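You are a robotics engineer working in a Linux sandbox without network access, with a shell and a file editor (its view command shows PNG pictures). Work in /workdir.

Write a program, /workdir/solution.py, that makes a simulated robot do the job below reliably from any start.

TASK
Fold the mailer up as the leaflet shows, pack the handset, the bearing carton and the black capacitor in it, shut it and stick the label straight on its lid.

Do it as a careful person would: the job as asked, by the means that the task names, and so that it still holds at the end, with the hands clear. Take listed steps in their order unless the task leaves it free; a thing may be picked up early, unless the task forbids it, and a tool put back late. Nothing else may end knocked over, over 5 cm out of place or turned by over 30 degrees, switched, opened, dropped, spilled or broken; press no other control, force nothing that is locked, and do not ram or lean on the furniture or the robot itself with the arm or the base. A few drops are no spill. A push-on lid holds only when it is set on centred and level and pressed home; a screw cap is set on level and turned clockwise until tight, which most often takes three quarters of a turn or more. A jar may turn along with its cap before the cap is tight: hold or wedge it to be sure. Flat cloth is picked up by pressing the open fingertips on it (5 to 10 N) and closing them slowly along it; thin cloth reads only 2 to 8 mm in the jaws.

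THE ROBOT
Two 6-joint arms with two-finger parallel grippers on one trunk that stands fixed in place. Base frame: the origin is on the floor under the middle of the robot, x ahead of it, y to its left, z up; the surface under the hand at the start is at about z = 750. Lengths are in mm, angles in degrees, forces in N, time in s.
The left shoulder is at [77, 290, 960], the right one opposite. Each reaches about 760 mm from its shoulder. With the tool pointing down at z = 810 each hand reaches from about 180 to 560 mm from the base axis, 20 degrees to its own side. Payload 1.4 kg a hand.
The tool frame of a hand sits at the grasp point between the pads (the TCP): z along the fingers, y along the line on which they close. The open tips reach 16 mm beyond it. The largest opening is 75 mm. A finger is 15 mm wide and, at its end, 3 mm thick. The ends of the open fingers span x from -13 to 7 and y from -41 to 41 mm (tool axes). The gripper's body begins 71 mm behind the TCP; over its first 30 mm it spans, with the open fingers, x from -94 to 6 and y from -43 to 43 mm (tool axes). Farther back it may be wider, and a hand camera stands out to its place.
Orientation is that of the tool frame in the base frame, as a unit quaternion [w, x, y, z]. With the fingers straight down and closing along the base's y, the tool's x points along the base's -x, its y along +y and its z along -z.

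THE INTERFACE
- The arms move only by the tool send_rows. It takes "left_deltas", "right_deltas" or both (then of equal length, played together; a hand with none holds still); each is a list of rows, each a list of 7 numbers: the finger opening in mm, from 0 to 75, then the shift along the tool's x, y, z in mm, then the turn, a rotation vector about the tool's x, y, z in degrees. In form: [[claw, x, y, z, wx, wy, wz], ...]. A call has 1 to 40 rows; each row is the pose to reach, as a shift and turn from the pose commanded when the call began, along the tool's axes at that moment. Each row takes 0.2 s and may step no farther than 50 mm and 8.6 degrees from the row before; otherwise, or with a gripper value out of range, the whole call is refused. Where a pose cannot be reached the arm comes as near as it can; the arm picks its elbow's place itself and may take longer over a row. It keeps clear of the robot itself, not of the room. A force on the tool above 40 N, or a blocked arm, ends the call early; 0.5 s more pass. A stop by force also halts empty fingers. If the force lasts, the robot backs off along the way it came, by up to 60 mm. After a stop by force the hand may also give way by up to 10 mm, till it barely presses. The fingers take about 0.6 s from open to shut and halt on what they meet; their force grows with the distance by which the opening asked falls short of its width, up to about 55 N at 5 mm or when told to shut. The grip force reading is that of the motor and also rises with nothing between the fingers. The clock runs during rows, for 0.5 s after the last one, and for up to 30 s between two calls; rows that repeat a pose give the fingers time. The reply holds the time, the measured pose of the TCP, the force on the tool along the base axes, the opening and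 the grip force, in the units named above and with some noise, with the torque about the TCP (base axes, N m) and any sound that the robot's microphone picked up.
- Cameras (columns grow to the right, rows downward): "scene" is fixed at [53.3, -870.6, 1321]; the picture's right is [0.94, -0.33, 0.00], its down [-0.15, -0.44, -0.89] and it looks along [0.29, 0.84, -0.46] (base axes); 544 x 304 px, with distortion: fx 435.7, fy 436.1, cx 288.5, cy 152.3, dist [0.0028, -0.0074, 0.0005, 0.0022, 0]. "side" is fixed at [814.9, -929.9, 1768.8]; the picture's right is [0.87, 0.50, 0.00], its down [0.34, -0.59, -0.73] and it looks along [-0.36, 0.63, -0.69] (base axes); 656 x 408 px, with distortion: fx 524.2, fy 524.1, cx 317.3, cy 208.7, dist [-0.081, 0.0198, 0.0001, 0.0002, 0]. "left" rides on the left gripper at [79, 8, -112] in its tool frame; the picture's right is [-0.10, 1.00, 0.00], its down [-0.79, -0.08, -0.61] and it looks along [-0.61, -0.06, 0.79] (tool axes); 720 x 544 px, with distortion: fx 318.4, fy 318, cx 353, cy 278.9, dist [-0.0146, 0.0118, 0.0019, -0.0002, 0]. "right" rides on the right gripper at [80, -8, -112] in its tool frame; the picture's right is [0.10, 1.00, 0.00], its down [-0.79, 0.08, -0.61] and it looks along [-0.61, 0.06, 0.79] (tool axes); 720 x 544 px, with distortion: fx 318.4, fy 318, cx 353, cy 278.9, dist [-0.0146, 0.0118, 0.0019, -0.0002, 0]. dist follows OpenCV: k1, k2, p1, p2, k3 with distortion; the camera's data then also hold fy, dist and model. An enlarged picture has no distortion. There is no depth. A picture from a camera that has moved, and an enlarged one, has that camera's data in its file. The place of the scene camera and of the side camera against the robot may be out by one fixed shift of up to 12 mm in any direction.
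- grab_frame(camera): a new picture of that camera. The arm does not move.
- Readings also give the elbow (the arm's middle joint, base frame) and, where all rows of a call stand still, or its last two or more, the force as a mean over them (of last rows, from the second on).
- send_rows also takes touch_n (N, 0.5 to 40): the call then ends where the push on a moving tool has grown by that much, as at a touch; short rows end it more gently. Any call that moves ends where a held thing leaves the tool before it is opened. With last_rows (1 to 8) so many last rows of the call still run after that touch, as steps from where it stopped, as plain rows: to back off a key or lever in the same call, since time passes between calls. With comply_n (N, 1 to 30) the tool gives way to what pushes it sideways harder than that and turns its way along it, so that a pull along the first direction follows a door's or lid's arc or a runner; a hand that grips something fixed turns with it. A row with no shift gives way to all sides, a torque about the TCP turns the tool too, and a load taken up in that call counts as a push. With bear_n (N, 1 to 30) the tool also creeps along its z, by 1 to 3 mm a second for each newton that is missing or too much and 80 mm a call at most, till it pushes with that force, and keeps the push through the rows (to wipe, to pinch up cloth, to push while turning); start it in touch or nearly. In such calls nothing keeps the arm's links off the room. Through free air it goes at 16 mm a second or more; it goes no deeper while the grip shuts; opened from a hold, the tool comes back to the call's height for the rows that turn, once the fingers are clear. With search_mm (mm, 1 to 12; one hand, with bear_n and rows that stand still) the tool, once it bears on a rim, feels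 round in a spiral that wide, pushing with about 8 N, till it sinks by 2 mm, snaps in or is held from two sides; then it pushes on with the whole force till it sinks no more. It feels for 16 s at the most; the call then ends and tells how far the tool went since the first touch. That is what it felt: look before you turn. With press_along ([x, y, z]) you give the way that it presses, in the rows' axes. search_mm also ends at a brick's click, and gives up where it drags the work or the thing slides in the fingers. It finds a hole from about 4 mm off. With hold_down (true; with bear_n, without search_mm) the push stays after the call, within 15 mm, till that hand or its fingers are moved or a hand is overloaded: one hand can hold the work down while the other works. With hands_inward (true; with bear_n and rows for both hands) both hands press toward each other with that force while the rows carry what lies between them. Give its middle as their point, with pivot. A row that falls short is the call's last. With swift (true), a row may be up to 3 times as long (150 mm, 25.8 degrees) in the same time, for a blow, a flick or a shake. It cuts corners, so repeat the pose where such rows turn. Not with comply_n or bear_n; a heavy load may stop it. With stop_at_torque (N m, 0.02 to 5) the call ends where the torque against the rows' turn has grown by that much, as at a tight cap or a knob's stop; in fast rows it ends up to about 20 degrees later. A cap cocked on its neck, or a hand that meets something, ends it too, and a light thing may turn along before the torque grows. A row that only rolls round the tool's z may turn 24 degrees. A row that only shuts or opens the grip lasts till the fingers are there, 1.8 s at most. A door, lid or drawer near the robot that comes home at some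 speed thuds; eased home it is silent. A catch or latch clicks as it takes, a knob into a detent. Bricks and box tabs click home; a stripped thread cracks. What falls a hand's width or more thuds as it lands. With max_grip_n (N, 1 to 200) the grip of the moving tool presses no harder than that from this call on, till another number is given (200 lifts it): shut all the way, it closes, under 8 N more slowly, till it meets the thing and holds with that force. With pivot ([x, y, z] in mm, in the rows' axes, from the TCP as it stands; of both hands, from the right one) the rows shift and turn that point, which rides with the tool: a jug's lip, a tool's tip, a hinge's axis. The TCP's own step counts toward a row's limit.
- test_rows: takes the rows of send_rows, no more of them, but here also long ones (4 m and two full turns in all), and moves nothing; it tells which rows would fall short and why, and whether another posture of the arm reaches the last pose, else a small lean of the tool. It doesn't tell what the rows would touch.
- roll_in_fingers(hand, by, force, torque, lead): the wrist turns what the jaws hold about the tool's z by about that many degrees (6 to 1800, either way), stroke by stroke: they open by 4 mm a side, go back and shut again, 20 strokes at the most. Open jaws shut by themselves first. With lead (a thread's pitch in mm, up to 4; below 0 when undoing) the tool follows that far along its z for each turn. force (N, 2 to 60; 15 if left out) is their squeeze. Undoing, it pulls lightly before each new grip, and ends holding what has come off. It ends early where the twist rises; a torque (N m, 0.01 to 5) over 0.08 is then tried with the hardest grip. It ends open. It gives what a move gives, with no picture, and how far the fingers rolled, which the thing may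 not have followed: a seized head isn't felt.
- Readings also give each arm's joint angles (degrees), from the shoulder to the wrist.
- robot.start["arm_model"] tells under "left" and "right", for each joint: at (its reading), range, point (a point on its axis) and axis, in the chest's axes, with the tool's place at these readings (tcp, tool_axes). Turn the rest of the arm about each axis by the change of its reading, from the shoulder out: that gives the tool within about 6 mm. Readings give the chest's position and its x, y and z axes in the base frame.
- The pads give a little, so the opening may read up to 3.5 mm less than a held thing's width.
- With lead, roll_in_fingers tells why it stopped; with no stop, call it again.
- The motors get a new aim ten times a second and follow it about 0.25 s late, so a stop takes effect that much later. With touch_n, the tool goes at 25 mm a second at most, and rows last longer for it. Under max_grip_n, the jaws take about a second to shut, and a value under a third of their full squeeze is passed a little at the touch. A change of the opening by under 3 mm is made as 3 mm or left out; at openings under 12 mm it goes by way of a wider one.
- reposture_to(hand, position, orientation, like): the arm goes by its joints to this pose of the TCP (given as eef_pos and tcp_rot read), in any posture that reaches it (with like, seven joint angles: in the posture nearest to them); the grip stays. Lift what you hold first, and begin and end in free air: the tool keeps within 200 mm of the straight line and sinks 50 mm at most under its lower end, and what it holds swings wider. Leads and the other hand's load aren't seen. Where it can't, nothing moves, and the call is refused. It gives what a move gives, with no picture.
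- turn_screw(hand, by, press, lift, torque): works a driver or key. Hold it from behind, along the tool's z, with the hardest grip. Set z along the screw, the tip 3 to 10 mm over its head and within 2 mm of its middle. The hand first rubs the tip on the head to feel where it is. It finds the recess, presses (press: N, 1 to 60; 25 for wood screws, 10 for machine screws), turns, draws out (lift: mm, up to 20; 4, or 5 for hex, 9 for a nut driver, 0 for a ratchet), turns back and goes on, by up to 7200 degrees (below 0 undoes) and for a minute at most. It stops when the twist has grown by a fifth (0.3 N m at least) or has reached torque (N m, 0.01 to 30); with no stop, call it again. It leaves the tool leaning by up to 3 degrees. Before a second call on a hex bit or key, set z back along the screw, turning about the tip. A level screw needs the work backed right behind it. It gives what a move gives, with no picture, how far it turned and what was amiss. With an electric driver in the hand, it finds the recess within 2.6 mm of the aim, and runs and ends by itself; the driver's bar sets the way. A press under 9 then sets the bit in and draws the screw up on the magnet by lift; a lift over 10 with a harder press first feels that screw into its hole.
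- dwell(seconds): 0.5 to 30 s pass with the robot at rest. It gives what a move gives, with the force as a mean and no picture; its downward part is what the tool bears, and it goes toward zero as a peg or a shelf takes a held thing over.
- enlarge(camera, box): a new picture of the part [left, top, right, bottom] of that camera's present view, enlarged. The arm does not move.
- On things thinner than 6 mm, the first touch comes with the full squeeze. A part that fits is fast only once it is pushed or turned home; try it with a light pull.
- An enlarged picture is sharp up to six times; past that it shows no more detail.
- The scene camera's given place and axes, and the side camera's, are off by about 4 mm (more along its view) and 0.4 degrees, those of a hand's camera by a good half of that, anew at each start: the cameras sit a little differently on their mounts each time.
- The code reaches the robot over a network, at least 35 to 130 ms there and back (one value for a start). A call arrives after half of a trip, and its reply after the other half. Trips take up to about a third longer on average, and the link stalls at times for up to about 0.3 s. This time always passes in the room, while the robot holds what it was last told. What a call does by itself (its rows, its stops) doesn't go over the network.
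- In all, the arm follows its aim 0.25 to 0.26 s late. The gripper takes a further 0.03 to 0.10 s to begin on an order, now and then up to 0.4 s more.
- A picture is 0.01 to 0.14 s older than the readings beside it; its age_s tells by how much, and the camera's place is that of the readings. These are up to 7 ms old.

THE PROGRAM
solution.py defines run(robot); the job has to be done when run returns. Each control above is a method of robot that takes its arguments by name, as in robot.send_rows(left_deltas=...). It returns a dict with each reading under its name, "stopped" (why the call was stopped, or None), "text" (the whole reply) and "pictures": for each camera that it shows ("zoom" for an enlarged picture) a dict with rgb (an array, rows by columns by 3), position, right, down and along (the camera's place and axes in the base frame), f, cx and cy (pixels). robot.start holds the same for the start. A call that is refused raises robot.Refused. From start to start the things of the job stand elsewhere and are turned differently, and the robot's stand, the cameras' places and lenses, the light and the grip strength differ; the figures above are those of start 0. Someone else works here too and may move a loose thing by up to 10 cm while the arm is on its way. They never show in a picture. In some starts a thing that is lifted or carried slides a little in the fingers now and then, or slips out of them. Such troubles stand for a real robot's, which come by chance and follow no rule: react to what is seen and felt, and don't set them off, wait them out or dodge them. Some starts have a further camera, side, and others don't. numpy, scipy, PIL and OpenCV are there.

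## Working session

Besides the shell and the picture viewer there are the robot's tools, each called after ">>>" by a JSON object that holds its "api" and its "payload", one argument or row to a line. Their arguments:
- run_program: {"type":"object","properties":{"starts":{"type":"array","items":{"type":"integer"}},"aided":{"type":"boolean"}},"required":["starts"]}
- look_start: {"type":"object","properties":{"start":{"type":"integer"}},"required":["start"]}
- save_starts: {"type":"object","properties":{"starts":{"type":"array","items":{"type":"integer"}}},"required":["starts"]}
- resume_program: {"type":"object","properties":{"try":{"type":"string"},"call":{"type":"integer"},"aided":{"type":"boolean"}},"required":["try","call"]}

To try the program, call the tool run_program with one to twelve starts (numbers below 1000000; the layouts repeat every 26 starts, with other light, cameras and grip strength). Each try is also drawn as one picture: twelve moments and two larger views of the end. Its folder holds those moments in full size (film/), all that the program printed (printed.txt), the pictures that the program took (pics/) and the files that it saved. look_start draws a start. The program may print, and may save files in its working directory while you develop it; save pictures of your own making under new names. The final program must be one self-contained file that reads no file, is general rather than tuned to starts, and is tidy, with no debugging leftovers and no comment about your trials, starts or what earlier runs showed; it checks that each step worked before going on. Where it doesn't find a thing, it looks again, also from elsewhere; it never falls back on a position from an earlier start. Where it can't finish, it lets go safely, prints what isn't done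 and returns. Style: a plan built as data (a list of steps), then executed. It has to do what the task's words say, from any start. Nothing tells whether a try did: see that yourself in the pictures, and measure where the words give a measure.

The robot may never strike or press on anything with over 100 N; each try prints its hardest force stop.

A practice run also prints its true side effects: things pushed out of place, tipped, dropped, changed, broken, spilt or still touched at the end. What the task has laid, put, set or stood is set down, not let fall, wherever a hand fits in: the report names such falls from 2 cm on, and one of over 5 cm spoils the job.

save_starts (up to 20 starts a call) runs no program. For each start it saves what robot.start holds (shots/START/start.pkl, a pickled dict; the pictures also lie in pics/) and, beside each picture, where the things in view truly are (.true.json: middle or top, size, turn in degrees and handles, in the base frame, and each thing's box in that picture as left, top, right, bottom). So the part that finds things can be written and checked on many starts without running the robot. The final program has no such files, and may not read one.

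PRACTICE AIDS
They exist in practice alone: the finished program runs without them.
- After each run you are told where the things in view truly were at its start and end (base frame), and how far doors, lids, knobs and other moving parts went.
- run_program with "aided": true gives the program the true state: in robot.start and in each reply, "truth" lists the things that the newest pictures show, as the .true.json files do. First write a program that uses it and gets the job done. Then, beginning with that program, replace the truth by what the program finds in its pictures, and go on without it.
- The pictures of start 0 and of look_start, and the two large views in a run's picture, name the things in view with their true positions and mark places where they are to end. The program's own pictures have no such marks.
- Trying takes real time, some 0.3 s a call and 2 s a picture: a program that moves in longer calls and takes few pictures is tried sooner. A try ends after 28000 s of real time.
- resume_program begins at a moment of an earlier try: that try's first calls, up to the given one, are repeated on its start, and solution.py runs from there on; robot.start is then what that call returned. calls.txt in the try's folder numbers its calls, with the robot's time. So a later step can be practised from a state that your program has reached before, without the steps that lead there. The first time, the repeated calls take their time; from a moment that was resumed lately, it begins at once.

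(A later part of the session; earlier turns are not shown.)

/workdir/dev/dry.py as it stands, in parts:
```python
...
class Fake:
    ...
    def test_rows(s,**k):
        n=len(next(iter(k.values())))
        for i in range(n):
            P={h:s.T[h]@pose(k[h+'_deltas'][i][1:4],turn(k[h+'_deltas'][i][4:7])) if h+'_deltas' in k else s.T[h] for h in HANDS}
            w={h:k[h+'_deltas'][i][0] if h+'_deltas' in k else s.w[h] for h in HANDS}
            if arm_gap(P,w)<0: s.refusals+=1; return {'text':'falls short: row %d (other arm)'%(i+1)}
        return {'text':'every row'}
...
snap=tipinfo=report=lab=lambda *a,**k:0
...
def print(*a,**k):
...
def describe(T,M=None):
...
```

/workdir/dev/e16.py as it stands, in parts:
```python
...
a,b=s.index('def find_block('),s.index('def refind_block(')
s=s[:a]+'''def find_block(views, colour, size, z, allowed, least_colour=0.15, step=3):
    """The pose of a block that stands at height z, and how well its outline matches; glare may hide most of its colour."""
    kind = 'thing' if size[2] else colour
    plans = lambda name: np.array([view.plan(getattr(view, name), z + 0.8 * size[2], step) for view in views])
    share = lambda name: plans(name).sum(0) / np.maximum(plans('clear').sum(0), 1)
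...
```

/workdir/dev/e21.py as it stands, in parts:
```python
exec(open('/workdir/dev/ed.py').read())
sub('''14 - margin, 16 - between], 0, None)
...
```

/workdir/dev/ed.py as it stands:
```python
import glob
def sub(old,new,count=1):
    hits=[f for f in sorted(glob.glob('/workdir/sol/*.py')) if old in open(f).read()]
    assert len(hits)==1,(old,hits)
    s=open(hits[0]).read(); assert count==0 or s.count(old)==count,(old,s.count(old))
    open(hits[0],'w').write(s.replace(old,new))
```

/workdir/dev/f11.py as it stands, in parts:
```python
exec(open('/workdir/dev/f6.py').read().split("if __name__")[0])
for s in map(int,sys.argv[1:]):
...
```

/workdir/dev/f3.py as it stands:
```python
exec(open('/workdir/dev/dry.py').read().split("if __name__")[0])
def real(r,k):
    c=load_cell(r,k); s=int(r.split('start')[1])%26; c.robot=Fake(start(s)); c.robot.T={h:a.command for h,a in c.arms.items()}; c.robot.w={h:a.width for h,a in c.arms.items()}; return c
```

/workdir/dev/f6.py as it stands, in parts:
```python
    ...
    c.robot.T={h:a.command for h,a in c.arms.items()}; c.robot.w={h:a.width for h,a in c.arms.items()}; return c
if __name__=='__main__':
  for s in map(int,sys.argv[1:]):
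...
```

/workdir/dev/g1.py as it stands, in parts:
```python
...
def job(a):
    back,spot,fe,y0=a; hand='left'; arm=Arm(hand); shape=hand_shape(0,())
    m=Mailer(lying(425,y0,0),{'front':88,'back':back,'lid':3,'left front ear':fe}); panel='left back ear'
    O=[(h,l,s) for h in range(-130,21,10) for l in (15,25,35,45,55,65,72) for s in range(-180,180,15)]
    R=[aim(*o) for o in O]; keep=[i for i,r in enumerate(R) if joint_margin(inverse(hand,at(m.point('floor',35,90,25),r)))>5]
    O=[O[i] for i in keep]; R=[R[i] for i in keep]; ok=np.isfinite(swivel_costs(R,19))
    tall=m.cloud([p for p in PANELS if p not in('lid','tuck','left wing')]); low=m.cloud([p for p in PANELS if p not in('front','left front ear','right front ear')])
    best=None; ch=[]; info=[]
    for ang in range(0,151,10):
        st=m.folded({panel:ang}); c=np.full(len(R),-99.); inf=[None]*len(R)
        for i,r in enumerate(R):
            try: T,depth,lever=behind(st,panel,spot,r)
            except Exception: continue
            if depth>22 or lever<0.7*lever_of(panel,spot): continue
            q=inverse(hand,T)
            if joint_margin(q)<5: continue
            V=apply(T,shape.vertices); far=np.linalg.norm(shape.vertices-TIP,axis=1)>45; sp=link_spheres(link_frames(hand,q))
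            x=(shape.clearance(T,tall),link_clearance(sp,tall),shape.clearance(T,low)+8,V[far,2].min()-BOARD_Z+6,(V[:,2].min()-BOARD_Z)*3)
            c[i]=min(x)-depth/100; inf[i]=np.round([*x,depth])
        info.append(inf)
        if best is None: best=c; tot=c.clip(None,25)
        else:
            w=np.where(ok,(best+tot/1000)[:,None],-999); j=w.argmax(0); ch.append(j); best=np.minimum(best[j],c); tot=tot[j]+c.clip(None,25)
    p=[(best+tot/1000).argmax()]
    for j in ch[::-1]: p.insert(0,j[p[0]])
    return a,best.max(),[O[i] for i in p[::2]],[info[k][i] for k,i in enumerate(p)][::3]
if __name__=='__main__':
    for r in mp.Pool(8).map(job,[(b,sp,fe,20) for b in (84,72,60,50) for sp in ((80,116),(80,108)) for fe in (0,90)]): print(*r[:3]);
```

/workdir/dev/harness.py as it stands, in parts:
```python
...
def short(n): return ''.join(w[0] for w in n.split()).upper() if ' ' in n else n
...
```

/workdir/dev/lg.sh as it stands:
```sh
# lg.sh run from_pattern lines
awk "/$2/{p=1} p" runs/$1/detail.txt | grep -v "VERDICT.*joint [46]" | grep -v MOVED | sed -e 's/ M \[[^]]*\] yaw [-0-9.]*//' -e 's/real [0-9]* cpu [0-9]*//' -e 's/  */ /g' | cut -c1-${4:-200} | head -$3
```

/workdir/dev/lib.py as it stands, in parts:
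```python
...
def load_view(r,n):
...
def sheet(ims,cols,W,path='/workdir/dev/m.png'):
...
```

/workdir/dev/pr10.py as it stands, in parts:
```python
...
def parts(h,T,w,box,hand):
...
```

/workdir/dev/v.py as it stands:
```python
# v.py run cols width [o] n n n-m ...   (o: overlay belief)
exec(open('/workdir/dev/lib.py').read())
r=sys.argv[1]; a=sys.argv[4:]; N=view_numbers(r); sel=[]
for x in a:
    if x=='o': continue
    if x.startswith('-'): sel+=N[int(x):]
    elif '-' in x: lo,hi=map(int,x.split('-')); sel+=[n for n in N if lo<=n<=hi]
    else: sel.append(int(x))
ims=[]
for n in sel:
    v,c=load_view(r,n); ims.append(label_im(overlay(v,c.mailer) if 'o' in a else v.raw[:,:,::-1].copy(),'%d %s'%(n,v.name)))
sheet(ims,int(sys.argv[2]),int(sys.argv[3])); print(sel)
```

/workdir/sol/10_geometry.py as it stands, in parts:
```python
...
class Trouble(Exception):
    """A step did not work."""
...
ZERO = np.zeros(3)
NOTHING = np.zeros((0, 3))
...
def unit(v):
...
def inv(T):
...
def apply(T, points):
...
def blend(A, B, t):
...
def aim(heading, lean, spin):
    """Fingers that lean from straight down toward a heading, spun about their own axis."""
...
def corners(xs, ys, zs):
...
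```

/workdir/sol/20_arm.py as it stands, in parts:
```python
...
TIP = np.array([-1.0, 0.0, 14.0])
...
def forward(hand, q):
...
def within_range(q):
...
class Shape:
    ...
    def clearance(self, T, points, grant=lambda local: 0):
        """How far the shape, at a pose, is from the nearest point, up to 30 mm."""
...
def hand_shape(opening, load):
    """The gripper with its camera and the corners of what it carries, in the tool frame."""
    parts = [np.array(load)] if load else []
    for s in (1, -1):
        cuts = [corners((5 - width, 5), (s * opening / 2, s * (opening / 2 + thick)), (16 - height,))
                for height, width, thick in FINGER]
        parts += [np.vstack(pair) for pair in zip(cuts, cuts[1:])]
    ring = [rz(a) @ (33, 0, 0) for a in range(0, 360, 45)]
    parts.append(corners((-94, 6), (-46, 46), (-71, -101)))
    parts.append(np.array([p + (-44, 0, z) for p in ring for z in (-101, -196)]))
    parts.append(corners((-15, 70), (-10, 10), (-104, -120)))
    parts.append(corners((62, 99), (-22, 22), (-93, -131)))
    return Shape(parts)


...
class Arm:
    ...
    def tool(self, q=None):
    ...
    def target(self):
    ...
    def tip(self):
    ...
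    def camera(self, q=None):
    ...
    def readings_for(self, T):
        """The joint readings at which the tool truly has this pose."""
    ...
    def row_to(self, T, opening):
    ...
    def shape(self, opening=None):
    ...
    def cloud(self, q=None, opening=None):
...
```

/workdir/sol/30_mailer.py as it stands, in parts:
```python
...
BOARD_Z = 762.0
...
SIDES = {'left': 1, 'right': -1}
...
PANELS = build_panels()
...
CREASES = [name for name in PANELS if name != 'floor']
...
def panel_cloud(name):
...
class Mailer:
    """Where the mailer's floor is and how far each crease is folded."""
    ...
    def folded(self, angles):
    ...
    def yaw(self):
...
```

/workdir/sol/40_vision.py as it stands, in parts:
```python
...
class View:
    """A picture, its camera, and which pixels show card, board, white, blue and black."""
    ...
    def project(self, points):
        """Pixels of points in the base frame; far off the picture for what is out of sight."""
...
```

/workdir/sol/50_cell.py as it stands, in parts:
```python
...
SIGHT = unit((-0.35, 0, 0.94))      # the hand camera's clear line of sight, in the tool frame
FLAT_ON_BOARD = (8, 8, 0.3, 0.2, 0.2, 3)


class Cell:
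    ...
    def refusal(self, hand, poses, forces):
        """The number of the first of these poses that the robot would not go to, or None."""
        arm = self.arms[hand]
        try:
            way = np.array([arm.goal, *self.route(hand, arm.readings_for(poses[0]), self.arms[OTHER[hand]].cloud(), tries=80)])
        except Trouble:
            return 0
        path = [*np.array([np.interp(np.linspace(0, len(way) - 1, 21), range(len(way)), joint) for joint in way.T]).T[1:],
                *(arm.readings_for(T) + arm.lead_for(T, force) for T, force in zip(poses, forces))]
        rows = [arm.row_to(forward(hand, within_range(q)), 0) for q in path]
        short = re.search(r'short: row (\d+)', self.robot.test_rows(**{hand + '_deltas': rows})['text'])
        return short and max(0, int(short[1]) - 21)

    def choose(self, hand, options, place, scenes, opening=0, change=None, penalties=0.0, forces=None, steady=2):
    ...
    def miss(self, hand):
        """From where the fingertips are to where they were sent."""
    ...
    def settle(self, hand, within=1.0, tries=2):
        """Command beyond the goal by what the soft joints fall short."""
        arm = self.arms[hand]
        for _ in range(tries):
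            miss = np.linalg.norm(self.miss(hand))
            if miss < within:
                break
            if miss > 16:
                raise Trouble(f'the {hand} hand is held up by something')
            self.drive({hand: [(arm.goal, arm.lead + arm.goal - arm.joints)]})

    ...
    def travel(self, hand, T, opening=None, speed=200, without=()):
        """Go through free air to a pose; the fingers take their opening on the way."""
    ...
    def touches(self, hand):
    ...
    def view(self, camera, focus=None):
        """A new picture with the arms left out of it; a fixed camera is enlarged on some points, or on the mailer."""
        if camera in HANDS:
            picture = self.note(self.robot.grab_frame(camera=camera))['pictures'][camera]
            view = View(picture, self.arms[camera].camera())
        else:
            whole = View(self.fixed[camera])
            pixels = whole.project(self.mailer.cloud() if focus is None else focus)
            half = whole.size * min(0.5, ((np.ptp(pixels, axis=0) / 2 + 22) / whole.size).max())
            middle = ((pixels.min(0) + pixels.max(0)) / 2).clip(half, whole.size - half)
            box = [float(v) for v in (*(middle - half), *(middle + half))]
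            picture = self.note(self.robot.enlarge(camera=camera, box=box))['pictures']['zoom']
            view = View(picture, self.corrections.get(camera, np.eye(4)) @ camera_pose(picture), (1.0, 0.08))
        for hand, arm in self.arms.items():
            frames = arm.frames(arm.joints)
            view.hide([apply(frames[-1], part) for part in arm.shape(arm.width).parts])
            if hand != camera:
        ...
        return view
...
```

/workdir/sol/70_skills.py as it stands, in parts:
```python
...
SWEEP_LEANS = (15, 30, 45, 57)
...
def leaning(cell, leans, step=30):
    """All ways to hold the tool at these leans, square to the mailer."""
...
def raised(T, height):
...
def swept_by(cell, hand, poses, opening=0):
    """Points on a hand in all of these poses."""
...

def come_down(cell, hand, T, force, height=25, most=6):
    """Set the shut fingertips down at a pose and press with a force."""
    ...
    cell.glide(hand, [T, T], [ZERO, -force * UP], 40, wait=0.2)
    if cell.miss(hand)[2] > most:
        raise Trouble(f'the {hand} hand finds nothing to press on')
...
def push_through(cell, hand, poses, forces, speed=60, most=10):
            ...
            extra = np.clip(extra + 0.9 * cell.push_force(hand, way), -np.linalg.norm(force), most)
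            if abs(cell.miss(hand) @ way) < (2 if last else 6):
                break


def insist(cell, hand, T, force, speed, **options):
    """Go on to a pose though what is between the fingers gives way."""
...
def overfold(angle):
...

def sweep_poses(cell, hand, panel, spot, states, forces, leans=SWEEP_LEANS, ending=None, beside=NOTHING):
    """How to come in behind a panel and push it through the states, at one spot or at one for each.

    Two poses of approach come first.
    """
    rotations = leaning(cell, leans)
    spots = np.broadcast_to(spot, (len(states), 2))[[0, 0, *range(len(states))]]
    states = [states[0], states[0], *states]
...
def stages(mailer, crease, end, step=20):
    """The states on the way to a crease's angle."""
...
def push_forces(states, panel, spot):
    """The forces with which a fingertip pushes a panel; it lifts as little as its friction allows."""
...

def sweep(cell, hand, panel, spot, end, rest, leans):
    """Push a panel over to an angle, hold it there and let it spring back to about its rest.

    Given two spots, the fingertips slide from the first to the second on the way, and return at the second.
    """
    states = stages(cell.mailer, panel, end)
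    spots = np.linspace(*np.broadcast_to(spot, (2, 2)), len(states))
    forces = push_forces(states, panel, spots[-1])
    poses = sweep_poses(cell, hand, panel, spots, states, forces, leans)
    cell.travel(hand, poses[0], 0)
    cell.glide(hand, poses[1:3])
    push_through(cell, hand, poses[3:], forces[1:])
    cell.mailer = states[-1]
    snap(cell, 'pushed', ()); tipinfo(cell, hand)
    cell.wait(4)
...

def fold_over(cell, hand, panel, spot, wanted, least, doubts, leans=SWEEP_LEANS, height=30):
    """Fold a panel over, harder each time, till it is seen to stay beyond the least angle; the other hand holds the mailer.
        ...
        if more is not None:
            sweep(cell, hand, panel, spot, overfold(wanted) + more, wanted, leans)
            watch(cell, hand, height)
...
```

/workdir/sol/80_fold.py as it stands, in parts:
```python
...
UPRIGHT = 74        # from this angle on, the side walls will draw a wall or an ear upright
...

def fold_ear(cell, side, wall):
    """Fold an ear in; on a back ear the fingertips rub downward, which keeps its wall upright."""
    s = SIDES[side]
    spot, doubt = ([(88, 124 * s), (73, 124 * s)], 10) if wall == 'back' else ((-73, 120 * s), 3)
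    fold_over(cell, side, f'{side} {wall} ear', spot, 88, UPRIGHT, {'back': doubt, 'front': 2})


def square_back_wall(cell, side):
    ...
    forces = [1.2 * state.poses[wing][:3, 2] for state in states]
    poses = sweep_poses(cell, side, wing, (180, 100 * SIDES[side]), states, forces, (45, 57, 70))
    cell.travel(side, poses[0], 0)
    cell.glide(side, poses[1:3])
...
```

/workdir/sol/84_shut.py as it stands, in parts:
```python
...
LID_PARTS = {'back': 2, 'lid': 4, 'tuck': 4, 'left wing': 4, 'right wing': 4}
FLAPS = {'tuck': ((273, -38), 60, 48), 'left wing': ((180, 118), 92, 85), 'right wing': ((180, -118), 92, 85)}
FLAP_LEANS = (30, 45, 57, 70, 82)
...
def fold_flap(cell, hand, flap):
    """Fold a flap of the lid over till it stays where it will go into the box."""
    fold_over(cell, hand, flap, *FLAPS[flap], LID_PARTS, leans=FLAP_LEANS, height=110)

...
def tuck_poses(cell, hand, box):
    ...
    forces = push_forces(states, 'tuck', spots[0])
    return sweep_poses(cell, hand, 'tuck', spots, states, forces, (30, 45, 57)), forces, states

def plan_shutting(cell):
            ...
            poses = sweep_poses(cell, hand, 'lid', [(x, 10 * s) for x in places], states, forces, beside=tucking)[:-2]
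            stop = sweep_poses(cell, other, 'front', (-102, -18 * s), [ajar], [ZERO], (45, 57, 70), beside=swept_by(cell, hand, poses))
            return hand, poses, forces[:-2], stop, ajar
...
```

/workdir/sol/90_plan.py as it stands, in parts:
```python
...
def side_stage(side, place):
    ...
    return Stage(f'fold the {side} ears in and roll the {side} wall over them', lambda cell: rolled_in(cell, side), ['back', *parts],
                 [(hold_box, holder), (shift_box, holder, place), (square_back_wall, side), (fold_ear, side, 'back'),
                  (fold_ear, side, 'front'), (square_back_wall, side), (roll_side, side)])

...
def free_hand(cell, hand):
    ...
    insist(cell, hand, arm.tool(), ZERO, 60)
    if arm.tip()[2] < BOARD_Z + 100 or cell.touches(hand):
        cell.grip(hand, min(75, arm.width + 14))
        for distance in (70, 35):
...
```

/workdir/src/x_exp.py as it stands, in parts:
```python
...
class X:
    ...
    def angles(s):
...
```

```bash
cd /workdir; cat > dev/g3.py <<'E'
# g3.py first last layouts: clearances (hand beyond 30 mm from its tips) at and between the stages of every sweep
exec(open('/workdir/dev/f6.py').read().split("if __name__")[0])
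_sp=sweep_poses
def sweep_poses(cell,hand,panel,spot,states,forces,*a,**k):
    P=_sp(cell,hand,panel,spot,states,forces,*a,**k); S=[states[0]]*2+list(states); sh=cell.arms[hand].shape(0); out=[]
    for j in range(1,len(P)):
        m=[]
        for t in (.33,.67,1):
            st=Mailer(blend(S[j-1].floor,S[j].floor,t),{n:S[j-1].angles[n]*(1-t)+t*S[j].angles[n] for n in CREASES}); T=blend(P[j-1],P[j],t)
            rs=[(sh.clearance(T,C[np.linalg.norm(C-apply(T,TIP),axis=1)>25]),n) for n in PANELS if n!=panel for C in [apply(st.poses[n],panel_cloud(n))]]
            m.append(min(rs))
        out.append('(%.0f) %s %.0f%s'%(min(m[:2])[0],describe(inv(cell.mailer.floor)@P[j]).replace(' ',''),m[2][0],short(min(m)[1])[:3]))
    print('  ',panel,' '.join(out)); return P
k0,k1=map(int,sys.argv[1:3])
for s in map(int,sys.argv[3:]): dry(s,k0,k1)
E
SEED=1 python3 dev/g3.py 13 49 2 10 2>&1 | cut -c1-330
```

```text
   front (20) h30l45s60 12LFE (12) h30l45s60 14LFE (11) h30l45s60 14LFE (12) h30l45s60 12LFE (12) h60l30s30 12LFE (13) h60l30s30 13LFE (14) h60l30s30 14LFE (15) h60l30s30 15LFE
   left back ear (27) h-90l57s90 23LO (23) h-90l57s90 23LO (22) h-90l57s90 22LO (20) h-90l57s90 20LO (21) h-90l57s90 20LW (18) h-60l57s90 18flo (17) h-60l57s90 17flo (13) h-60l57s90 9LW (8) h-60l45s120 5LW (5) h-60l45s150 3LI
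   left front ear (18) h-60l45s-30 13LO (16) h-60l45s-30 14LO (16) h-60l45s-30 14LO (12) h-60l45s-30 14LO (14) h-60l45s-0 15LO (15) h-60l45s-0 15LO (15) h-60l45s-0 15LO (14) h-60l45s-0 15flo (14) h-90l45s-0 13flo (14) h-90l45s-0 11fro
   left inner (30) h-90l68s90 30bac (30) h-90l68s90 30LT (29) h-90l68s90 30LT (30) h-90l68s90 30bac (30) h-90l68s90 30bac (30) h-90l68s90 30bac (25) h-90l68s90 19LW (14) h-64l55s67 22LW (23) h-38l51s42 26tuc
   right back ear (27) h90l57s-90 22RO (22) h90l57s-90 22RO (22) h90l57s-90 22RO (21) h60l45s-90 21RO (18) h30l45s-60 18RO (16) h-0l45s-30 15RO (16) h-0l45s0 15RO (15) h-0l45s0 14flo (14) h-0l45s0 15flo (9) h-0l45s0 6RW
   right front ear (18) h60l45s30 15RO (15) h60l45s30 15RO (15) h60l45s30 16RO (14) h60l45s30 14RO (13) h60l45s30 15RO (14) h90l45s0 13RO (15) h90l45s0 17RO (15) h90l45s0 14RO (14) h90l45s0 15flo (14) h90l45s0 11fro
   right inner (30) h63l67s-66 30bac (30) h63l67s-66 30bac (29) h63l67s-66 28RT (23) h63l67s-66 25RT (26) h63l67s-66 27RT (25) h63l67s-66 24RT (20) h63l67s-66 24RT (24) h63l67s-66 27RT (26) h38l51s-42 26RT
   tuck (30) h90l45s0 29lid (29) h90l45s0 28lid (28) h90l45s0 27lid (25) h90l45s0 24lid (25) h90l45s0 30lid (30) h90l45s0 30bac (30) h90l45s0 30bac (30) h90l45s0 30bac
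   right wing (30) h90l57s0 30bac (30) h90l57s0 30bac (30) h90l57s0 30bac (29) h90l57s0 28lid (28) h60l70s0 30lid (27) h60l82s0 26lid (28) h60l82s0 30lid (28) h60l82s0 26lid (24) h60l82s0 22lid (16) h60l82s0 13tuc
   left wing (30) h-90l70s-0 30bac (30) h-90l70s-0 30bac (30) h-90l70s-0 30bac (30) h-60l82s-0 30bac (30) h-60l82s-0 30bac (27) h-60l82s-0 27lid (27) h-60l82s-0 28lid (28) h-60l82s-0 25lid (24) h-60l82s-0 22lid (16) h-60l82s-0 13tuc
   tuck (30) h30l57s90 28lid (25) h30l57s90 25lid (24) h30l57s90 28lid (28) h30l57s90 30lid (30) h30l57s90 30bac (30) h30l57s90 29lid (22) h30l57s90 18lid
   lid (12) h-90l30s150 7tuc (3) h-90l30s150 2tuc (3) h-90l30s150 6tuc (9) h-90l30s150 13tuc (16) h-90l30s150 22tuc (23) h-90l30s150 22LW (21) h-90l30s150 21LW
   front (30) h30l57s60 24tuc (20) h30l57s60 18tuc
   tuck (30) h-0l45s90 30bac (30) h-0l45s90 30bac (30) h-0l45s90 30bac (30) h-0l45s90 30bac (30) h-0l45s90 30bac (30) h-0l45s90 30bac (25) h-0l45s90 20lid
2 ok t708 cpu 49 refusals 0 [426.9   4.8 762.8] 1
   front (20) h30l45s60 12LFE (11) h30l45s60 14LFE (11) h30l45s60 14LFE (12) h30l45s60 12LFE (12) h60l30s30 12LFE (13) h60l30s30 13LFE (14) h60l30s30 14LFE (15) h60l30s30 15LFE
   left back ear (28) h-90l57s90 23LO (23) h-90l57s90 23LO (22) h-90l57s90 22LO (20) h-90l57s90 20LO (21) h-90l57s90 20LO (18) h-60l57s90 17LO (13) h-30l45s60 7LW (4) h0l45s30 6LW (4) h0l45s0 5lid (3) h0l45s0 4lid
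   left front ear (18) h-60l45s-30 13LO (16) h-60l45s-30 14LO (16) h-60l45s-30 14LO (12) h-60l45s-30 14LO (15) h-60l45s-30 15LO (13) h-90l45s-0 16LO (16) h-90l45s-0 17LO (15) h-90l45s-0 14LO (15) h-90l45s-0 13flo (14) h-90l45s-0 11fro
   left inner (30) h-90l68s90 30bac (30) h-90l68s90 30LT (29) h-90l68s90 30LT (30) h-90l68s90 30bac (30) h-90l68s90 30bac (30) h-90l68s90 30bac (24) h-90l68s90 18LW (13) h-64l55s67 20LW (22) h-38l51s42 23tuc
   right back ear (28) h90l57s-90 22RO (23) h90l57s-90 23RO (22) h90l57s-90 22RO (20) h60l45s-90 20RO (18) h30l45s-60 18RO (14) h-0l45s-30 14RO (13) h-0l45s0 15RW (13) h-0l45s0 13RO (12) h-0l45s0 11lid (5) h-0l45s0 5lid
   right front ear (20) h60l30s30 12RO (18) h60l30s30 15RO (12) h60l30s30 15RO (14) h90l45s0 15RO (15) h90l45s0 18RO (16) h90l45s0 13RO (15) h90l45s0 17RO (15) h90l45s0 14RO (14) h90l45s0 15flo (14) h90l45s0 11fro
   right inner (30) h63l67s-66 30bac (30) h63l67s-66 30bac (29) h63l67s-66 28RT (24) h63l67s-66 25RT (26) h63l67s-66 27RT (25) h63l67s-66 24RT (20) h63l67s-66 24RT (24) h63l67s-66 28RT (26) h38l51s-42 23tuc
   tuck (30) h90l45s-150 30bac (30) h90l45s-150 30bac (30) h90l45s-150 30bac (30) h90l45s-150 30bac (30) h90l45s-150 30bac (29) h90l45s-150 28lid (23) h90l45s-150 20lid (17) h90l45s-150 14RW
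   right wing (30) h90l70s0 30bac (30) h90l70s0 30bac (30) h90l70s0 30bac (30) h60l82s0 30bac (30) h60l82s0 30bac (28) h60l82s0 26lid (28) h60l82s0 30lid (28) h60l82s0 26lid (24) h60l82s0 22lid (16) h60l82s0 12tuc
   left wing (30) h-90l70s-0 30bac (30) h-90l70s-0 30bac (30) h-90l70s-0 30bac (30) h-60l82s-0 30bac (30) h-60l82s-0 30bac (27) h-60l82s-0 27lid (27) h-60l82s-0 29lid (28) h-60l82s-0 25lid (24) h-60l82s-0 22lid (16) h-60l82s-0 12tuc
   tuck (30) h-30l57s-120 28lid (26) h-30l57s-120 26lid (24) h-30l57s-120 25lid (25) h-30l57s-120 27lid (27) h-30l57s-120 26fro (23) h-30l57s-120 22fro (16) h-30l57s-120 15lid
   lid (14) h90l30s-150 8tuc (3) h90l30s-150 1tuc (3) h90l30s-150 7tuc (9) h90l30s-150 13tuc (17) h90l30s-150 23tuc (23) h90l30s-150 22RW (21) h90l30s-150 21RW
   front (30) h-30l57s-60 25tuc (21) h-30l57s-60 20tuc
   tuck (30) h-0l45s-90 30bac (30) h-0l45s-90 30bac (30) h-0l45s-90 30bac (30) h-0l45s-90 30fro (30) h0l57s-90 30bac (30) h0l57s-90 30bac (23) h0l57s-90 19fro
10 ok t735 cpu 47 refusals 0 [415.1 -24.6 762.8] 2
```

```bash
cd /workdir; bash dev/lg.sh 080_start18 "== 14 " 8 230; grep "== 15" -B1 runs/080_start18/detail.txt | head -2 | cut -c1-200;  ls runs/080_start18/v03[4-9]*.pkl | sed 's/.*v0//;s/.pkl//' | tr '\n' ' '; python3 dev/v.py 080_start18 4 480 o 344-347 389-392; cat > dev/g4.py <<'E'
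exec(open('/workdir/dev/g3.py').read().split("k0,k1=")[0])
VERBOSE=True
c=real(sys.argv[1],17); fold_ear(c,'left','back')
E
python3 dev/g4.py 080_start18 | cut -c1-400
```

```text
== 14 hold_box right (call 332)
 [347 t351 ] (true [431.1 6.7 763. ] 5 tilt 0) front 88/90 back 85/82 lid 3/2
== 15 shift_box right work_place (call 347)
== 16 square_back_wall left (call 347)
== 17 fold_ear left back (call 347)
 REACH 376 the right forearm leant on something, up to 12 N
 REACH 378 the right forearm leant on something, up to 17 N
 REACH 380 the right forearm leant on something, up to 10 N
   [347 t351 real 27 cpu 1] M [432.2   4.7 762.8] yaw 5.1 (true [431.1   6.7 763. ] 5 tilt 0) front 88/90 back 85/82 lid 3/2
== 15 shift_box right work_place (call 347)
344 345 346 347 389 390 391 392 393 394 395 396 [344, 345, 346, 347, 389, 390, 391, 392]
     l h-85 l57 s90 r27 m28 | h-85 l57 s90 r16 m29 | h-85 l57 s90 r25 m29 | h-85 l57 s90 r25 m29 | h-55 l45 s90 r22 m48 | h-25 l45 s60 r20 m33 | h5 l45 s30 r15 m38 | h5 l45 s-0 r19 m45 | h5 l45 s-0 r18 m48 | h5 l45 s-0 r18 m51 | h5 l45 s-0 r8 m55
   left back ear (27) h-89l57s89 22LO (22) h-89l57s89 23LO (22) h-89l57s89 22LO (21) h-59l45s89 20LO (18) h-29l46s59 17LO (17) h0l46s30 15LFE (14) h0l46s-0 15LO (13) h0l46s-0 13flo (13) h0l46s-0 14flo (11) h0l46s-0 8lid
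```

View /workdir/dev/m.png

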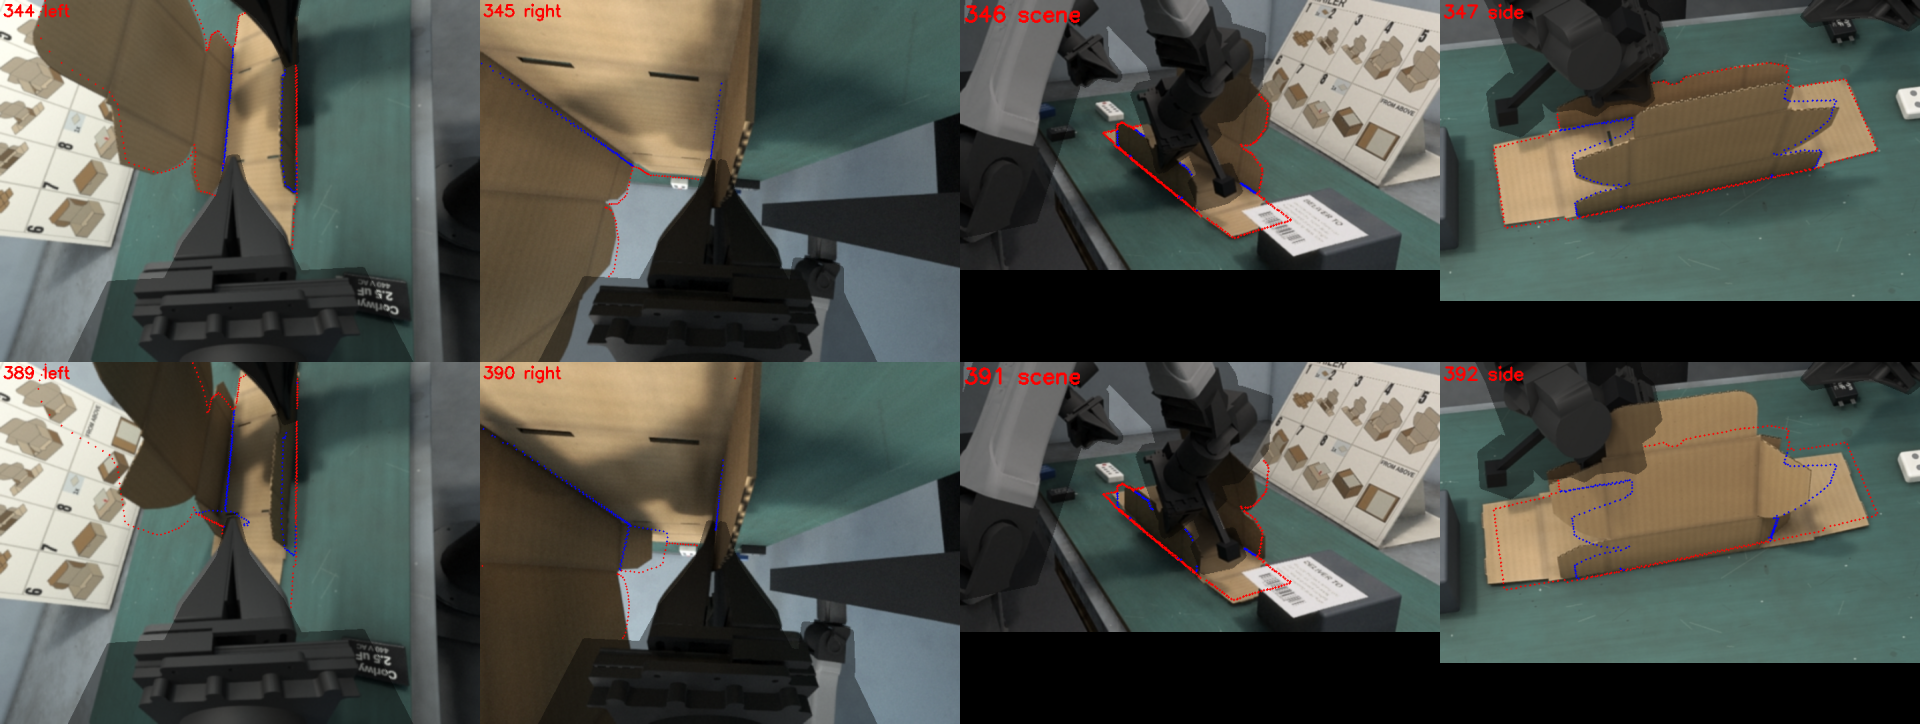

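```bash
cd /workdir; cat > dev/g4.py <<'E'
exec(open('/workdir/dev/g3.py').read().split("k0,k1=")[0])
c=real(sys.argv[1],17); F=inv(c.mailer.floor)
_pt=push_through
def push_through(cell,hand,poses,forces,*a):
    for T,f in zip(poses,forces): print(apply(F@T,TIP),describe(F@T),f, cell.arms[hand].readings_for(T))
    _pt(cell,hand,poses,forces,*a)
fold_ear(c,'left','back')
E
python3 dev/g4.py 080_start18 | cut -c1-400;python3 dev/g4.py 080_start21 | cut -c1-400; python3 dev/mont.py 2>&1 | head -3; ls runs/080_start18/film; grep -n "^3[56][0-9]" runs/080_start18/calls.txt | cut -c1-200 | head -20
```

```text
   left back ear (27) h-89l57s89 22LO (22) h-89l57s89 23LO (22) h-89l57s89 22LO (21) h-59l45s89 20LO (18) h-29l46s59 17LO (17) h0l46s30 15LFE (14) h0l46s-0 15LO (13) h0l46s-0 13flo (13) h0l46s-0 14flo (11) h0l46s-0 8lid
[ 52.7 124.3  30.5] h-89 l57 s89 [-0.3 -0.1  0. ] [ 0.8 54.9 85.8 31.7 31.   8.7]
[ 39.5 120.1  29.7] h-59 l45 s89 [-0.3 -0.3  0. ] [  5.9  35.7 119.3  -6.2  55.6  48.3]
[ 30.1 114.4  28.6] h-29 l46 s59 [-0.2 -0.4  0. ] [ 16.6  26.9 133.9 -23.3  82.2  51.4]
[ 21.7 104.5  27.4] h0 l46 s30 [-0.1 -0.5  0. ] [ 30.8  26.3 129.  -11.7 112.4  54.5]
[17.  87.2 25.9] h0 l46 s-0 [ 0.1 -0.7 -0. ] [ 35.8  29.4 122.   -5.8 115.5  28.9]
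[17.8 73.7 23.9] h0 l46 s-0 [ 0.4 -0.7 -0. ] [ 37.3  31.2 119.2  -4.2 116.4  30.2]
[22.3 62.  21.7] h0 l46 s-0 [ 0.7 -0.6 -0.1] [ 38.1  33.4 116.   -2.8 116.9  31. ]
[30.4 52.1 19.1] h0 l46 s-0 [ 0.9 -0.5 -0.1] [ 38.3  35.7 112.4  -1.5 117.   31.2]
   left back ear (27) h-90l57s90 22LO (22) h-90l57s90 23LO (22) h-90l57s90 22LO (21) h-90l57s90 21LO (22) h-90l57s90 21LW (20) h-60l57s90 20LO (19) h-60l57s90 18flo (17) h-60l57s90 17flo (11) h-60l45s120 11LFE (11) h-60l45s120 8LW
[ 53.5 124.3  30.6] h-90 l57 s90 [-0.3 -0.2  0. ] [  1.8  45.5 106.7  10.4  35.9  25.7]
[ 40.6 120.3  30.1] h-90 l57 s90 [-0.3 -0.3  0. ] [  2.9  43.8 110.7   6.8  36.2  27.3]
[ 29.2 111.9  29.5] h-90 l57 s90 [-0.2 -0.4  0. ] [  4.5  42.5 114.    2.6  36.9  30. ]
[ 21.6 101.3  28.4] h-60 l57 s90 [-0.  -0.5  0. ] [ 11.1  35.4 142.4 -45.9  60.5  69.2]
[17.7 87.5 26.9] h-60 l57 s90 [ 0.2 -0.6 -0. ] [ 13.8  36.1 142.  -47.1  62.7  71.1]
[18.9 72.7 24.9] h-60 l57 s90 [ 0.4 -0.7 -0. ] [ 16.1  37.3 140.2 -47.2  64.5  72.7]
[23.9 60.8 22.5] h-60 l45 s120 [ 0.7 -0.6 -0.1] [ 19.2  34.2 134.3 -26.8  70.8 100. ]
[32.6 51.1 19.7] h-60 l45 s120 [ 1.  -0.3 -0.1] [ 19.8  36.2 131.1 -25.8  71.2 100.5]
Traceback (most recent call last):
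  File "/workdir/dev/mont.py", line 3, in <module>
    d=sorted(glob.glob('/workdir/runs/%s_*'%sys.argv[1]))[0]; cols=int(sys.argv[2]); W=int(sys.argv[3])
00_0s.png
01_33s.png
02_67s.png
03_89s.png
04_129s.png
05_178s.png
06_258s.png
07_340s.png
08_433s.png
09_494s.png
10_558s.png
11_625s.png
350:350 357.8 s send_rows
351:351 357.9 s test_rows
352:352 359.6 s send_rows
353:353 359.7 s test_rows
354:354 360.8 s send_rows
355:355 360.9 s test_rows
356:356 362.7 s send_rows
357:357 362.9 s test_rows
358:358 363.7 s send_rows
359:359 363.8 s test_rows
360:360 365.2 s send_rows
361:361 365.4 s test_rows
362:362 366.4 s send_rows
363:363 366.6 s test_rows
364:364 368.0 s send_rows
365:365 368.2 s test_rows
366:366 369.0 s send_rows
367:367 369.1 s test_rows
368:368 370.8 s send_rows
369:369 370.9 s test_rows
```

```bash
cd /workdir; python3 - <<'E'
exec(open('/workdir/dev/lib.py').read())
v,c=load_view('080_start10',459); a=c.arms['left']; im=v.raw[:,:,::-1].copy(); T=a.tool()
for x in (-14,2):
  for y in (-57,-46,46,57):
    for z in (-62,-73):
        u=v.project(apply(T,[(x,y,z)]))[0]; cv2.circle(im,(int(u[0]),int(u[1])),2,(0,0,255) if abs(y)>50 else (0,255,0),-1)
im=cv2.resize(cv2.convertScaleAbs(im[270:,100:620],alpha=2.2),None,fx=1.8,fy=1.8)
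v2,c=load_view('080_start10',313); im2=cv2.resize(cv2.convertScaleAbs(v2.raw[:,:,::-1],alpha=2.2),None,fx=1.7,fy=1.7)
sheet([im,im2],2,930)
E
```

```text
(no output)
```

View /workdir/dev/m.png

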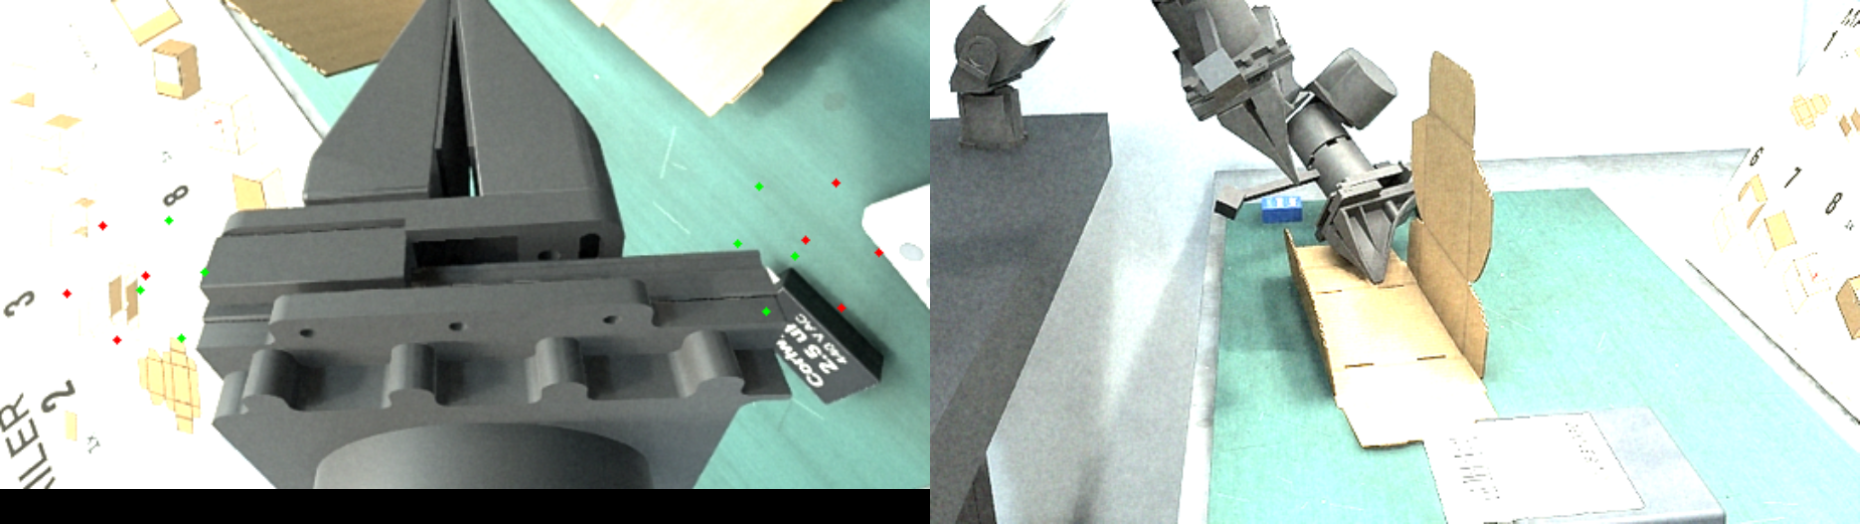

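```bash
cd /workdir; python3 - <<'E'
exec(open('dev/ed.py').read())
sub("""        parts += [np.vstack(pair) for pair in zip(cuts, cuts[1:])]
""","""        parts += [np.vstack(pair) for pair in zip(cuts, cuts[1:])]
        parts.append(corners((35 * s - 44, 49 * s - 44), (s * opening / 2, s * (opening / 2 - 44)), (-60, -71)))
""")
s=open('dev/g1.py').read()
s=s.replace("st=m.folded({panel:ang}); c=","st=m.folded({panel:ang}); spot=(np.interp(ang,(0,75,150),a[1][0]),a[1][1]); c=")
s=s.replace("for b in (84,72,60,50) for sp in ((80,116),(80,108)) for fe in (0,90)","for b in (86,78) for sp in (((78,78,68),116),((76,76,68),112)) for fe in (0,)").replace("(V[:,2].min()-BOARD_Z)*3","(V[:,2].min()-BOARD_Z)*5").replace("Pool(8)","Pool(2)").replace("print(*r[:3])","print(*r)")
open('dev/g1.py','w').write(s)
E
python3 dev/g1.py
```

```text
(86, ((78, 78, 68), 116), 0, 20) 12.98916231131934 [(-80, 65, 75), (-60, 65, 75), (-50, 55, 90), (-40, 45, 105), (-40, 35, 120), (-20, 25, 105), (-20, 25, 105), (-40, 35, 120)] [array([28., 30., 38., 22., 79., 12.]), array([23., 30., 34., 40., 92., 12.]), array([25., 30., 22., 36., 99.,  6.]), array([21., 30., 19., 41., 90.,  7.]), array([18., 21., 20., 52., 76.,  7.]), array([20., 30., 13., 41., 50.,  6.])]
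(86, ((76, 76, 68), 112), 0, 20) 14.476951465372075 [(-90, 65, 75), (-70, 65, 75), (-50, 55, 75), (-50, 45, 105), (-50, 45, 120), (-40, 35, 120), (-40, 35, 120), (-30, 35, 120)] [array([25., 30., 38., 20., 71.,  9.]), array([21., 30., 38., 38., 82.,  9.]), array([20., 30., 35., 34., 88.,  6.]), array([18., 30., 19., 40., 81.,  7.]), array([17., 29., 17., 36., 65.,  7.]), array([18., 30., 15., 41., 49.,  6.])]
(78, ((78, 78, 68), 116), 0, 20) 20.679285297083585 [(-100, 65, 75), (-80, 65, 75), (-70, 55, 90), (-50, 45, 90), (-50, 35, 120), (-50, 35, 135), (-20, 25, 105), (10, 25, 75)] [array([24., 30., 38., 21., 74.,  7.]), array([30., 30., 38., 24., 92.,  7.]), array([ 27.,  30.,  38.,  55., 119.,   7.]), array([ 25.,  30.,  27.,  39., 108.,   6.]), array([25., 30., 24., 56., 97.,  7.]), array([22., 27., 27., 58., 67.,  6.])]
(78, ((76, 76, 68), 112), 0, 20) 18.722990095615888 [(-100, 65, 75), (-80, 65, 75), (-60, 55, 75), (-60, 55, 90), (-50, 45, 105), (-40, 35, 120), (10, 25, 75), (10, 25, 75)] [array([24., 30., 38., 19., 64.,  7.]), array([30., 30., 38., 22., 80.,  7.]), array([ 29.,  30.,  38.,  37., 106.,   7.]), array([ 23.,  30.,  23.,  52., 102.,   7.]), array([26., 30., 24., 63., 90.,  7.]), array([20., 25., 29., 58., 65.,  6.])]
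```

```bash
cd /workdir; cat > dev/e22.py <<'E'
exec(open('dev/ed.py').read())
# refusal
sub("""        rows = [arm.row_to(forward(hand, within_range(q)), 0) for q in path]
        short = re.search(r'short: row (\\d+)', self.robot.test_rows(**{hand + '_deltas': rows})['text'])
        return short and max(0, int(short[1]) - 21)
""","""        rows = np.array([arm.row_to(forward(hand, within_range(q)), 0) for q in path])
        for before, vector in zip(rows[:, 4:], rows[1:, 4:]):
            if before @ vector < -90 ** 2:
                vector -= 360 * unit(vector)
        short = re.search(r'row (\\d+): the arm would meet', self.robot.test_rows(**{hand + '_deltas': rows.tolist()})['text'])
        return short and max(0, int(short[1]) - 21)
""")
sub("def come_down(cell, hand, T, force, height=25, most=6):","def come_down(cell, hand, T, force, height=25, most=5):")
sub("    if cell.miss(hand)[2] > most:","    if cell.miss(hand)[2] > most + 0.3 * force:")
# sweeps
sub("""def sweep_poses(cell, hand, panel, spot, states, forces, leans=SWEEP_LEANS, ending=None, beside=NOTHING):
    \"\"\"How to come in behind a panel and push it through the states, at one spot or at one for each.

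    Two poses of approach come first.
    \"\"\"
    rotations = leaning(cell, leans)
""","""def sweep_poses(cell, hand, panel, spot, states, forces, rotations=None, ending=None, beside=NOTHING):
    \"\"\"How to come in behind a panel and push it through the states, at one spot or at one for each.

    Two poses of approach come first.
    \"\"\"
    rotations = rotations or leaning(cell, SWEEP_LEANS)
""")
sub("""def sweep(cell, hand, panel, spot, end, rest, leans):
    \"\"\"Push a panel over to an angle, hold it there and let it spring back to about its rest.

    Given two spots, the fingertips slide from the first to the second on the way, and return at the second.
    \"\"\"
    states = stages(cell.mailer, panel, end)
    spots = np.linspace(*np.broadcast_to(spot, (2, 2)), len(states))
    forces = push_forces(states, panel, spots[-1])
    poses = sweep_poses(cell, hand, panel, spots, states, forces, leans)
""","""def sweep(cell, hand, panel, track, end, rest, **manner):
    \"\"\"Push a panel over to an angle, hold it there and let it spring back to about its rest.

    On the way the fingertips slide along a track of spots on the panel; they return at its last one.
    \"\"\"
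    states = stages(cell.mailer, panel, end)
    angles = [state.angles[panel] for state in states]
    spots = np.array([np.interp(angles, np.linspace(0, end, len(track)), along) for along in zip(*track)]).T
    forces = push_forces(states, panel, spots[-1])
    poses = sweep_poses(cell, hand, panel, spots, states, forces, **manner)
""")
sub("    push_through(cell, hand, poses[3:], forces[1:])\n    cell.mailer = states[-1]\n    snap(cell, 'pushed'","    push_through(cell, hand, poses[3:], forces[1:], most=2.5 + np.linalg.norm(forces[-1]))\n    cell.mailer = states[-1]\n    snap(cell, 'pushed'")
sub("def fold_over(cell, hand, panel, spot, wanted, least, doubts, leans=SWEEP_LEANS, height=30):","def fold_over(cell, hand, panel, track, wanted, least, doubts, height=30, **manner):")
sub("sweep(cell, hand, panel, spot, overfold(wanted) + more, wanted, leans)","sweep(cell, hand, panel, track, overfold(wanted) + more, wanted, **manner)")
sub("""            if abs(cell.miss(hand) @ way) < (2 if last else 6):
                break
""","""            if abs(cell.miss(hand) @ way) < (2 if last else 6):
                break
        if np.linalg.norm(cell.miss(hand)) > HELD_UP:
            raise Trouble(f'the {hand} hand is held up by something')
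""")
sub("            if miss > 16:","            if miss > HELD_UP:")
sub("FLAT_ON_BOARD = (8, 8, 0.3, 0.2, 0.2, 3)\n","FLAT_ON_BOARD = (8, 8, 0.3, 0.2, 0.2, 3)\nHELD_UP = 18                        # fingertips that fall so far short have met something unforeseen\n")
sub("""    \"\"\"Fold an ear in; on a back ear the fingertips rub downward, which keeps its wall upright.\"\"\"
    s = SIDES[side]
    spot, doubt = ([(88, 124 * s), (73, 124 * s)], 10) if wall == 'back' else ((-73, 120 * s), 3)
    fold_over(cell, side, f'{side} {wall} ear', spot, 88, UPRIGHT, {'back': doubt, 'front': 2})
""","XXX")
sub("def fold_ear(cell, side, wall):\nXXX",'''def fold_back_ear(cell, side):
    """Push low, lest the wall tips the ear into the flap, and rub downward at the end, lest the wall falls back."""
    s, box = SIDES[side], cell.mailer
    rotations = [aim(box.yaw() - s * heading, lean, s * spin)
                 for heading, lean, spin in product(range(0, 106, 15), (25, 35, 45, 55, 62), range(45, 136, 15))]
    lid = box.folded({'back': box.angles['back'] + 4}).cloud(set(PANELS) - {'lid', 'tuck', f'{side} wing'})
    fold_over(cell, side, f'{side} back ear', [(x, 116 * s) for x in (77, 77, 68)], 88, UPRIGHT, {'back': 10, 'front': 2},
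              rotations=rotations, beside=lid)


def fold_front_ear(cell, side):
    fold_over(cell, side, f'{side} front ear', [(-73, 120 * SIDES[side])], 88, UPRIGHT, {'back': 3, 'front': 2})
''')
sub("""(square_back_wall, side), (fold_ear, side, 'back'),
                  (fold_ear, side, 'front'), (square""","""(square_back_wall, side), (fold_back_ear, side),
                  (fold_front_ear, side), (square""")
sub("states, forces, (45, 57, 70))\n    cell.travel(side","states, forces, leaning(cell, (45, 57, 70)))\n    cell.travel(side")
sub("FLAPS = {'tuck': ((273, -38), 60, 48), 'left wing': ((180, 118), 92, 85), 'right wing': ((180, -118), 92, 85)}","FLAPS = {'tuck': ([(273, -38)], 60, 48), 'left wing': ([(180, 118)], 92, 85), 'right wing': ([(180, -118)], 92, 85)}")
sub("LID_PARTS, leans=FLAP_LEANS, height=110)","LID_PARTS, 110, rotations=leaning(cell, FLAP_LEANS))")
sub("states, forces, (30, 45, 57)), forces, states","states, forces, leaning(cell, (30, 45, 57))), forces, states")
sub("[ajar], [ZERO], (45, 57, 70), beside=swept_by(cell, hand, poses))","[ajar], [ZERO], leaning(cell, (45, 57, 70)),\n                               beside=swept_by(cell, hand, poses))")
# free_hand
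sub("""    if arm.tip()[2] < BOARD_Z + 100 or cell.touches(hand):
""","""    if arm.tip()[2] < BOARD_Z + 15:
        with suppress(Trouble):
            insist(cell, hand, raised(arm.target(), 9), ZERO, 40)
    if arm.tip()[2] < BOARD_Z + 100 or cell.touches(hand):
""")
# loaded camera
sub("""            view = View(picture, self.arms[camera].camera())
""","""            strain = abs(self.arms[camera].lead).max()      # a hand that presses is bent more than its readings tell
            view = View(picture, self.arms[camera].camera(), (1 + 0.4 * strain, 0.2 + 0.1 * strain))
""")
E
python3 dev/e22.py; grep -n "def arm_gap" -A0 dev/dry.py; sed -i "s/'falls short: row %d (other arm)'%(i+1)/'falls short: row %d: the arm would meet the other arm'%(i+1)/" dev/dry.py; grep -h "VERDICT" runs/080_*/detail.txt | sed 's/[0-9]\+/N/g' | cut -c1-190 | sort | uniq -c | sort -rn | head -20
```

```text
5:def arm_gap(P,w):
     43    VERDICT N right hand would fall short: row N (row N: joint N at its end (N is at the shoulder); short by N.N mm and N.N degrees; another posture of the arm reaches the last pose)
      9    VERDICT N right hand would fall short: row N, N, N, N, N, N, N, N, N, N, N, N (row N: joint N at its end (N is at the shoulder); short by N.N mm and N.N degrees; another posture of the ar
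      7    VERDICT N right hand would fall short: row N, N, N, N, N, N, N, N, N, N, N, N, N, N (row N: joint N at its end (N is at the shoulder); short by N.N mm and N.N degrees; another posture of 
      6    VERDICT N right hand would fall short: row N, N, N, N, N, N, N, N, N, N, N (row N: joint N at its end (N is at the shoulder); short by N.N mm and N.N degrees; another posture of the arm r
      4    VERDICT N right hand would fall short: row N, N, N, N, N, N, N, N, N, N, N, N, N, N, N, N, N, N (row N: joint N at its end (N is at the shoulder); short by N.N mm and N.N degrees; another
      3    VERDICT N right hand would fall short: row N, N, N, N, N, N, N (row N: joint N at its end (N is at the shoulder); short by N.N mm and N.N degrees; another posture of the arm reaches the l
      3    VERDICT N right hand would fall short: row N, N (row N: joint N at its end (N is at the shoulder); short by N.N mm and N.N degrees; another posture of the arm reaches the last pose)
      2    VERDICT N right hand would fall short: row N, N, N, N, N, N, N, N, N, N, N, N, N, N, N, N, N (row N: joint N at its end (N is at the shoulder); short by N.N mm and N.N degrees; another po
      2    VERDICT N right hand would fall short: row N, N, N, N, N, N, N, N, N, N, N, N, N, N, N (row N: joint N at its end (N is at the shoulder); short by N.N mm and N.N degrees; another posture 
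      2    VERDICT N left hand would fall short: row N (row N: the arm would meet the other arm; short by N.N mm and N.N degrees; no clear posture reaches the last pose from here; it does with the t
      1    VERDICT N right hand would fall short: row N, N, N, N, N (row N: joint N at its end (N is at the shoulder); short by N.N mm and N.N degrees; another posture of the arm reaches the last po
      1    VERDICT N right hand would fall short: row N, N (row N: the arm would meet the robot's body; short by N.N mm and N.N degrees; another posture of the arm reaches the last pose)
      1    VERDICT N left hand would fall short: row N, N, N, N, N, N, N, N (row N: joint N at its end (N is at the shoulder); short by N.N mm and N.N degrees; another posture of the arm reaches the
      1    VERDICT N left hand would fall short: row N, N, N, N, N, N, N (row N: joint N at its end (N is at the shoulder); short by N.N mm and N.N degrees; another posture of the arm reaches the la
```

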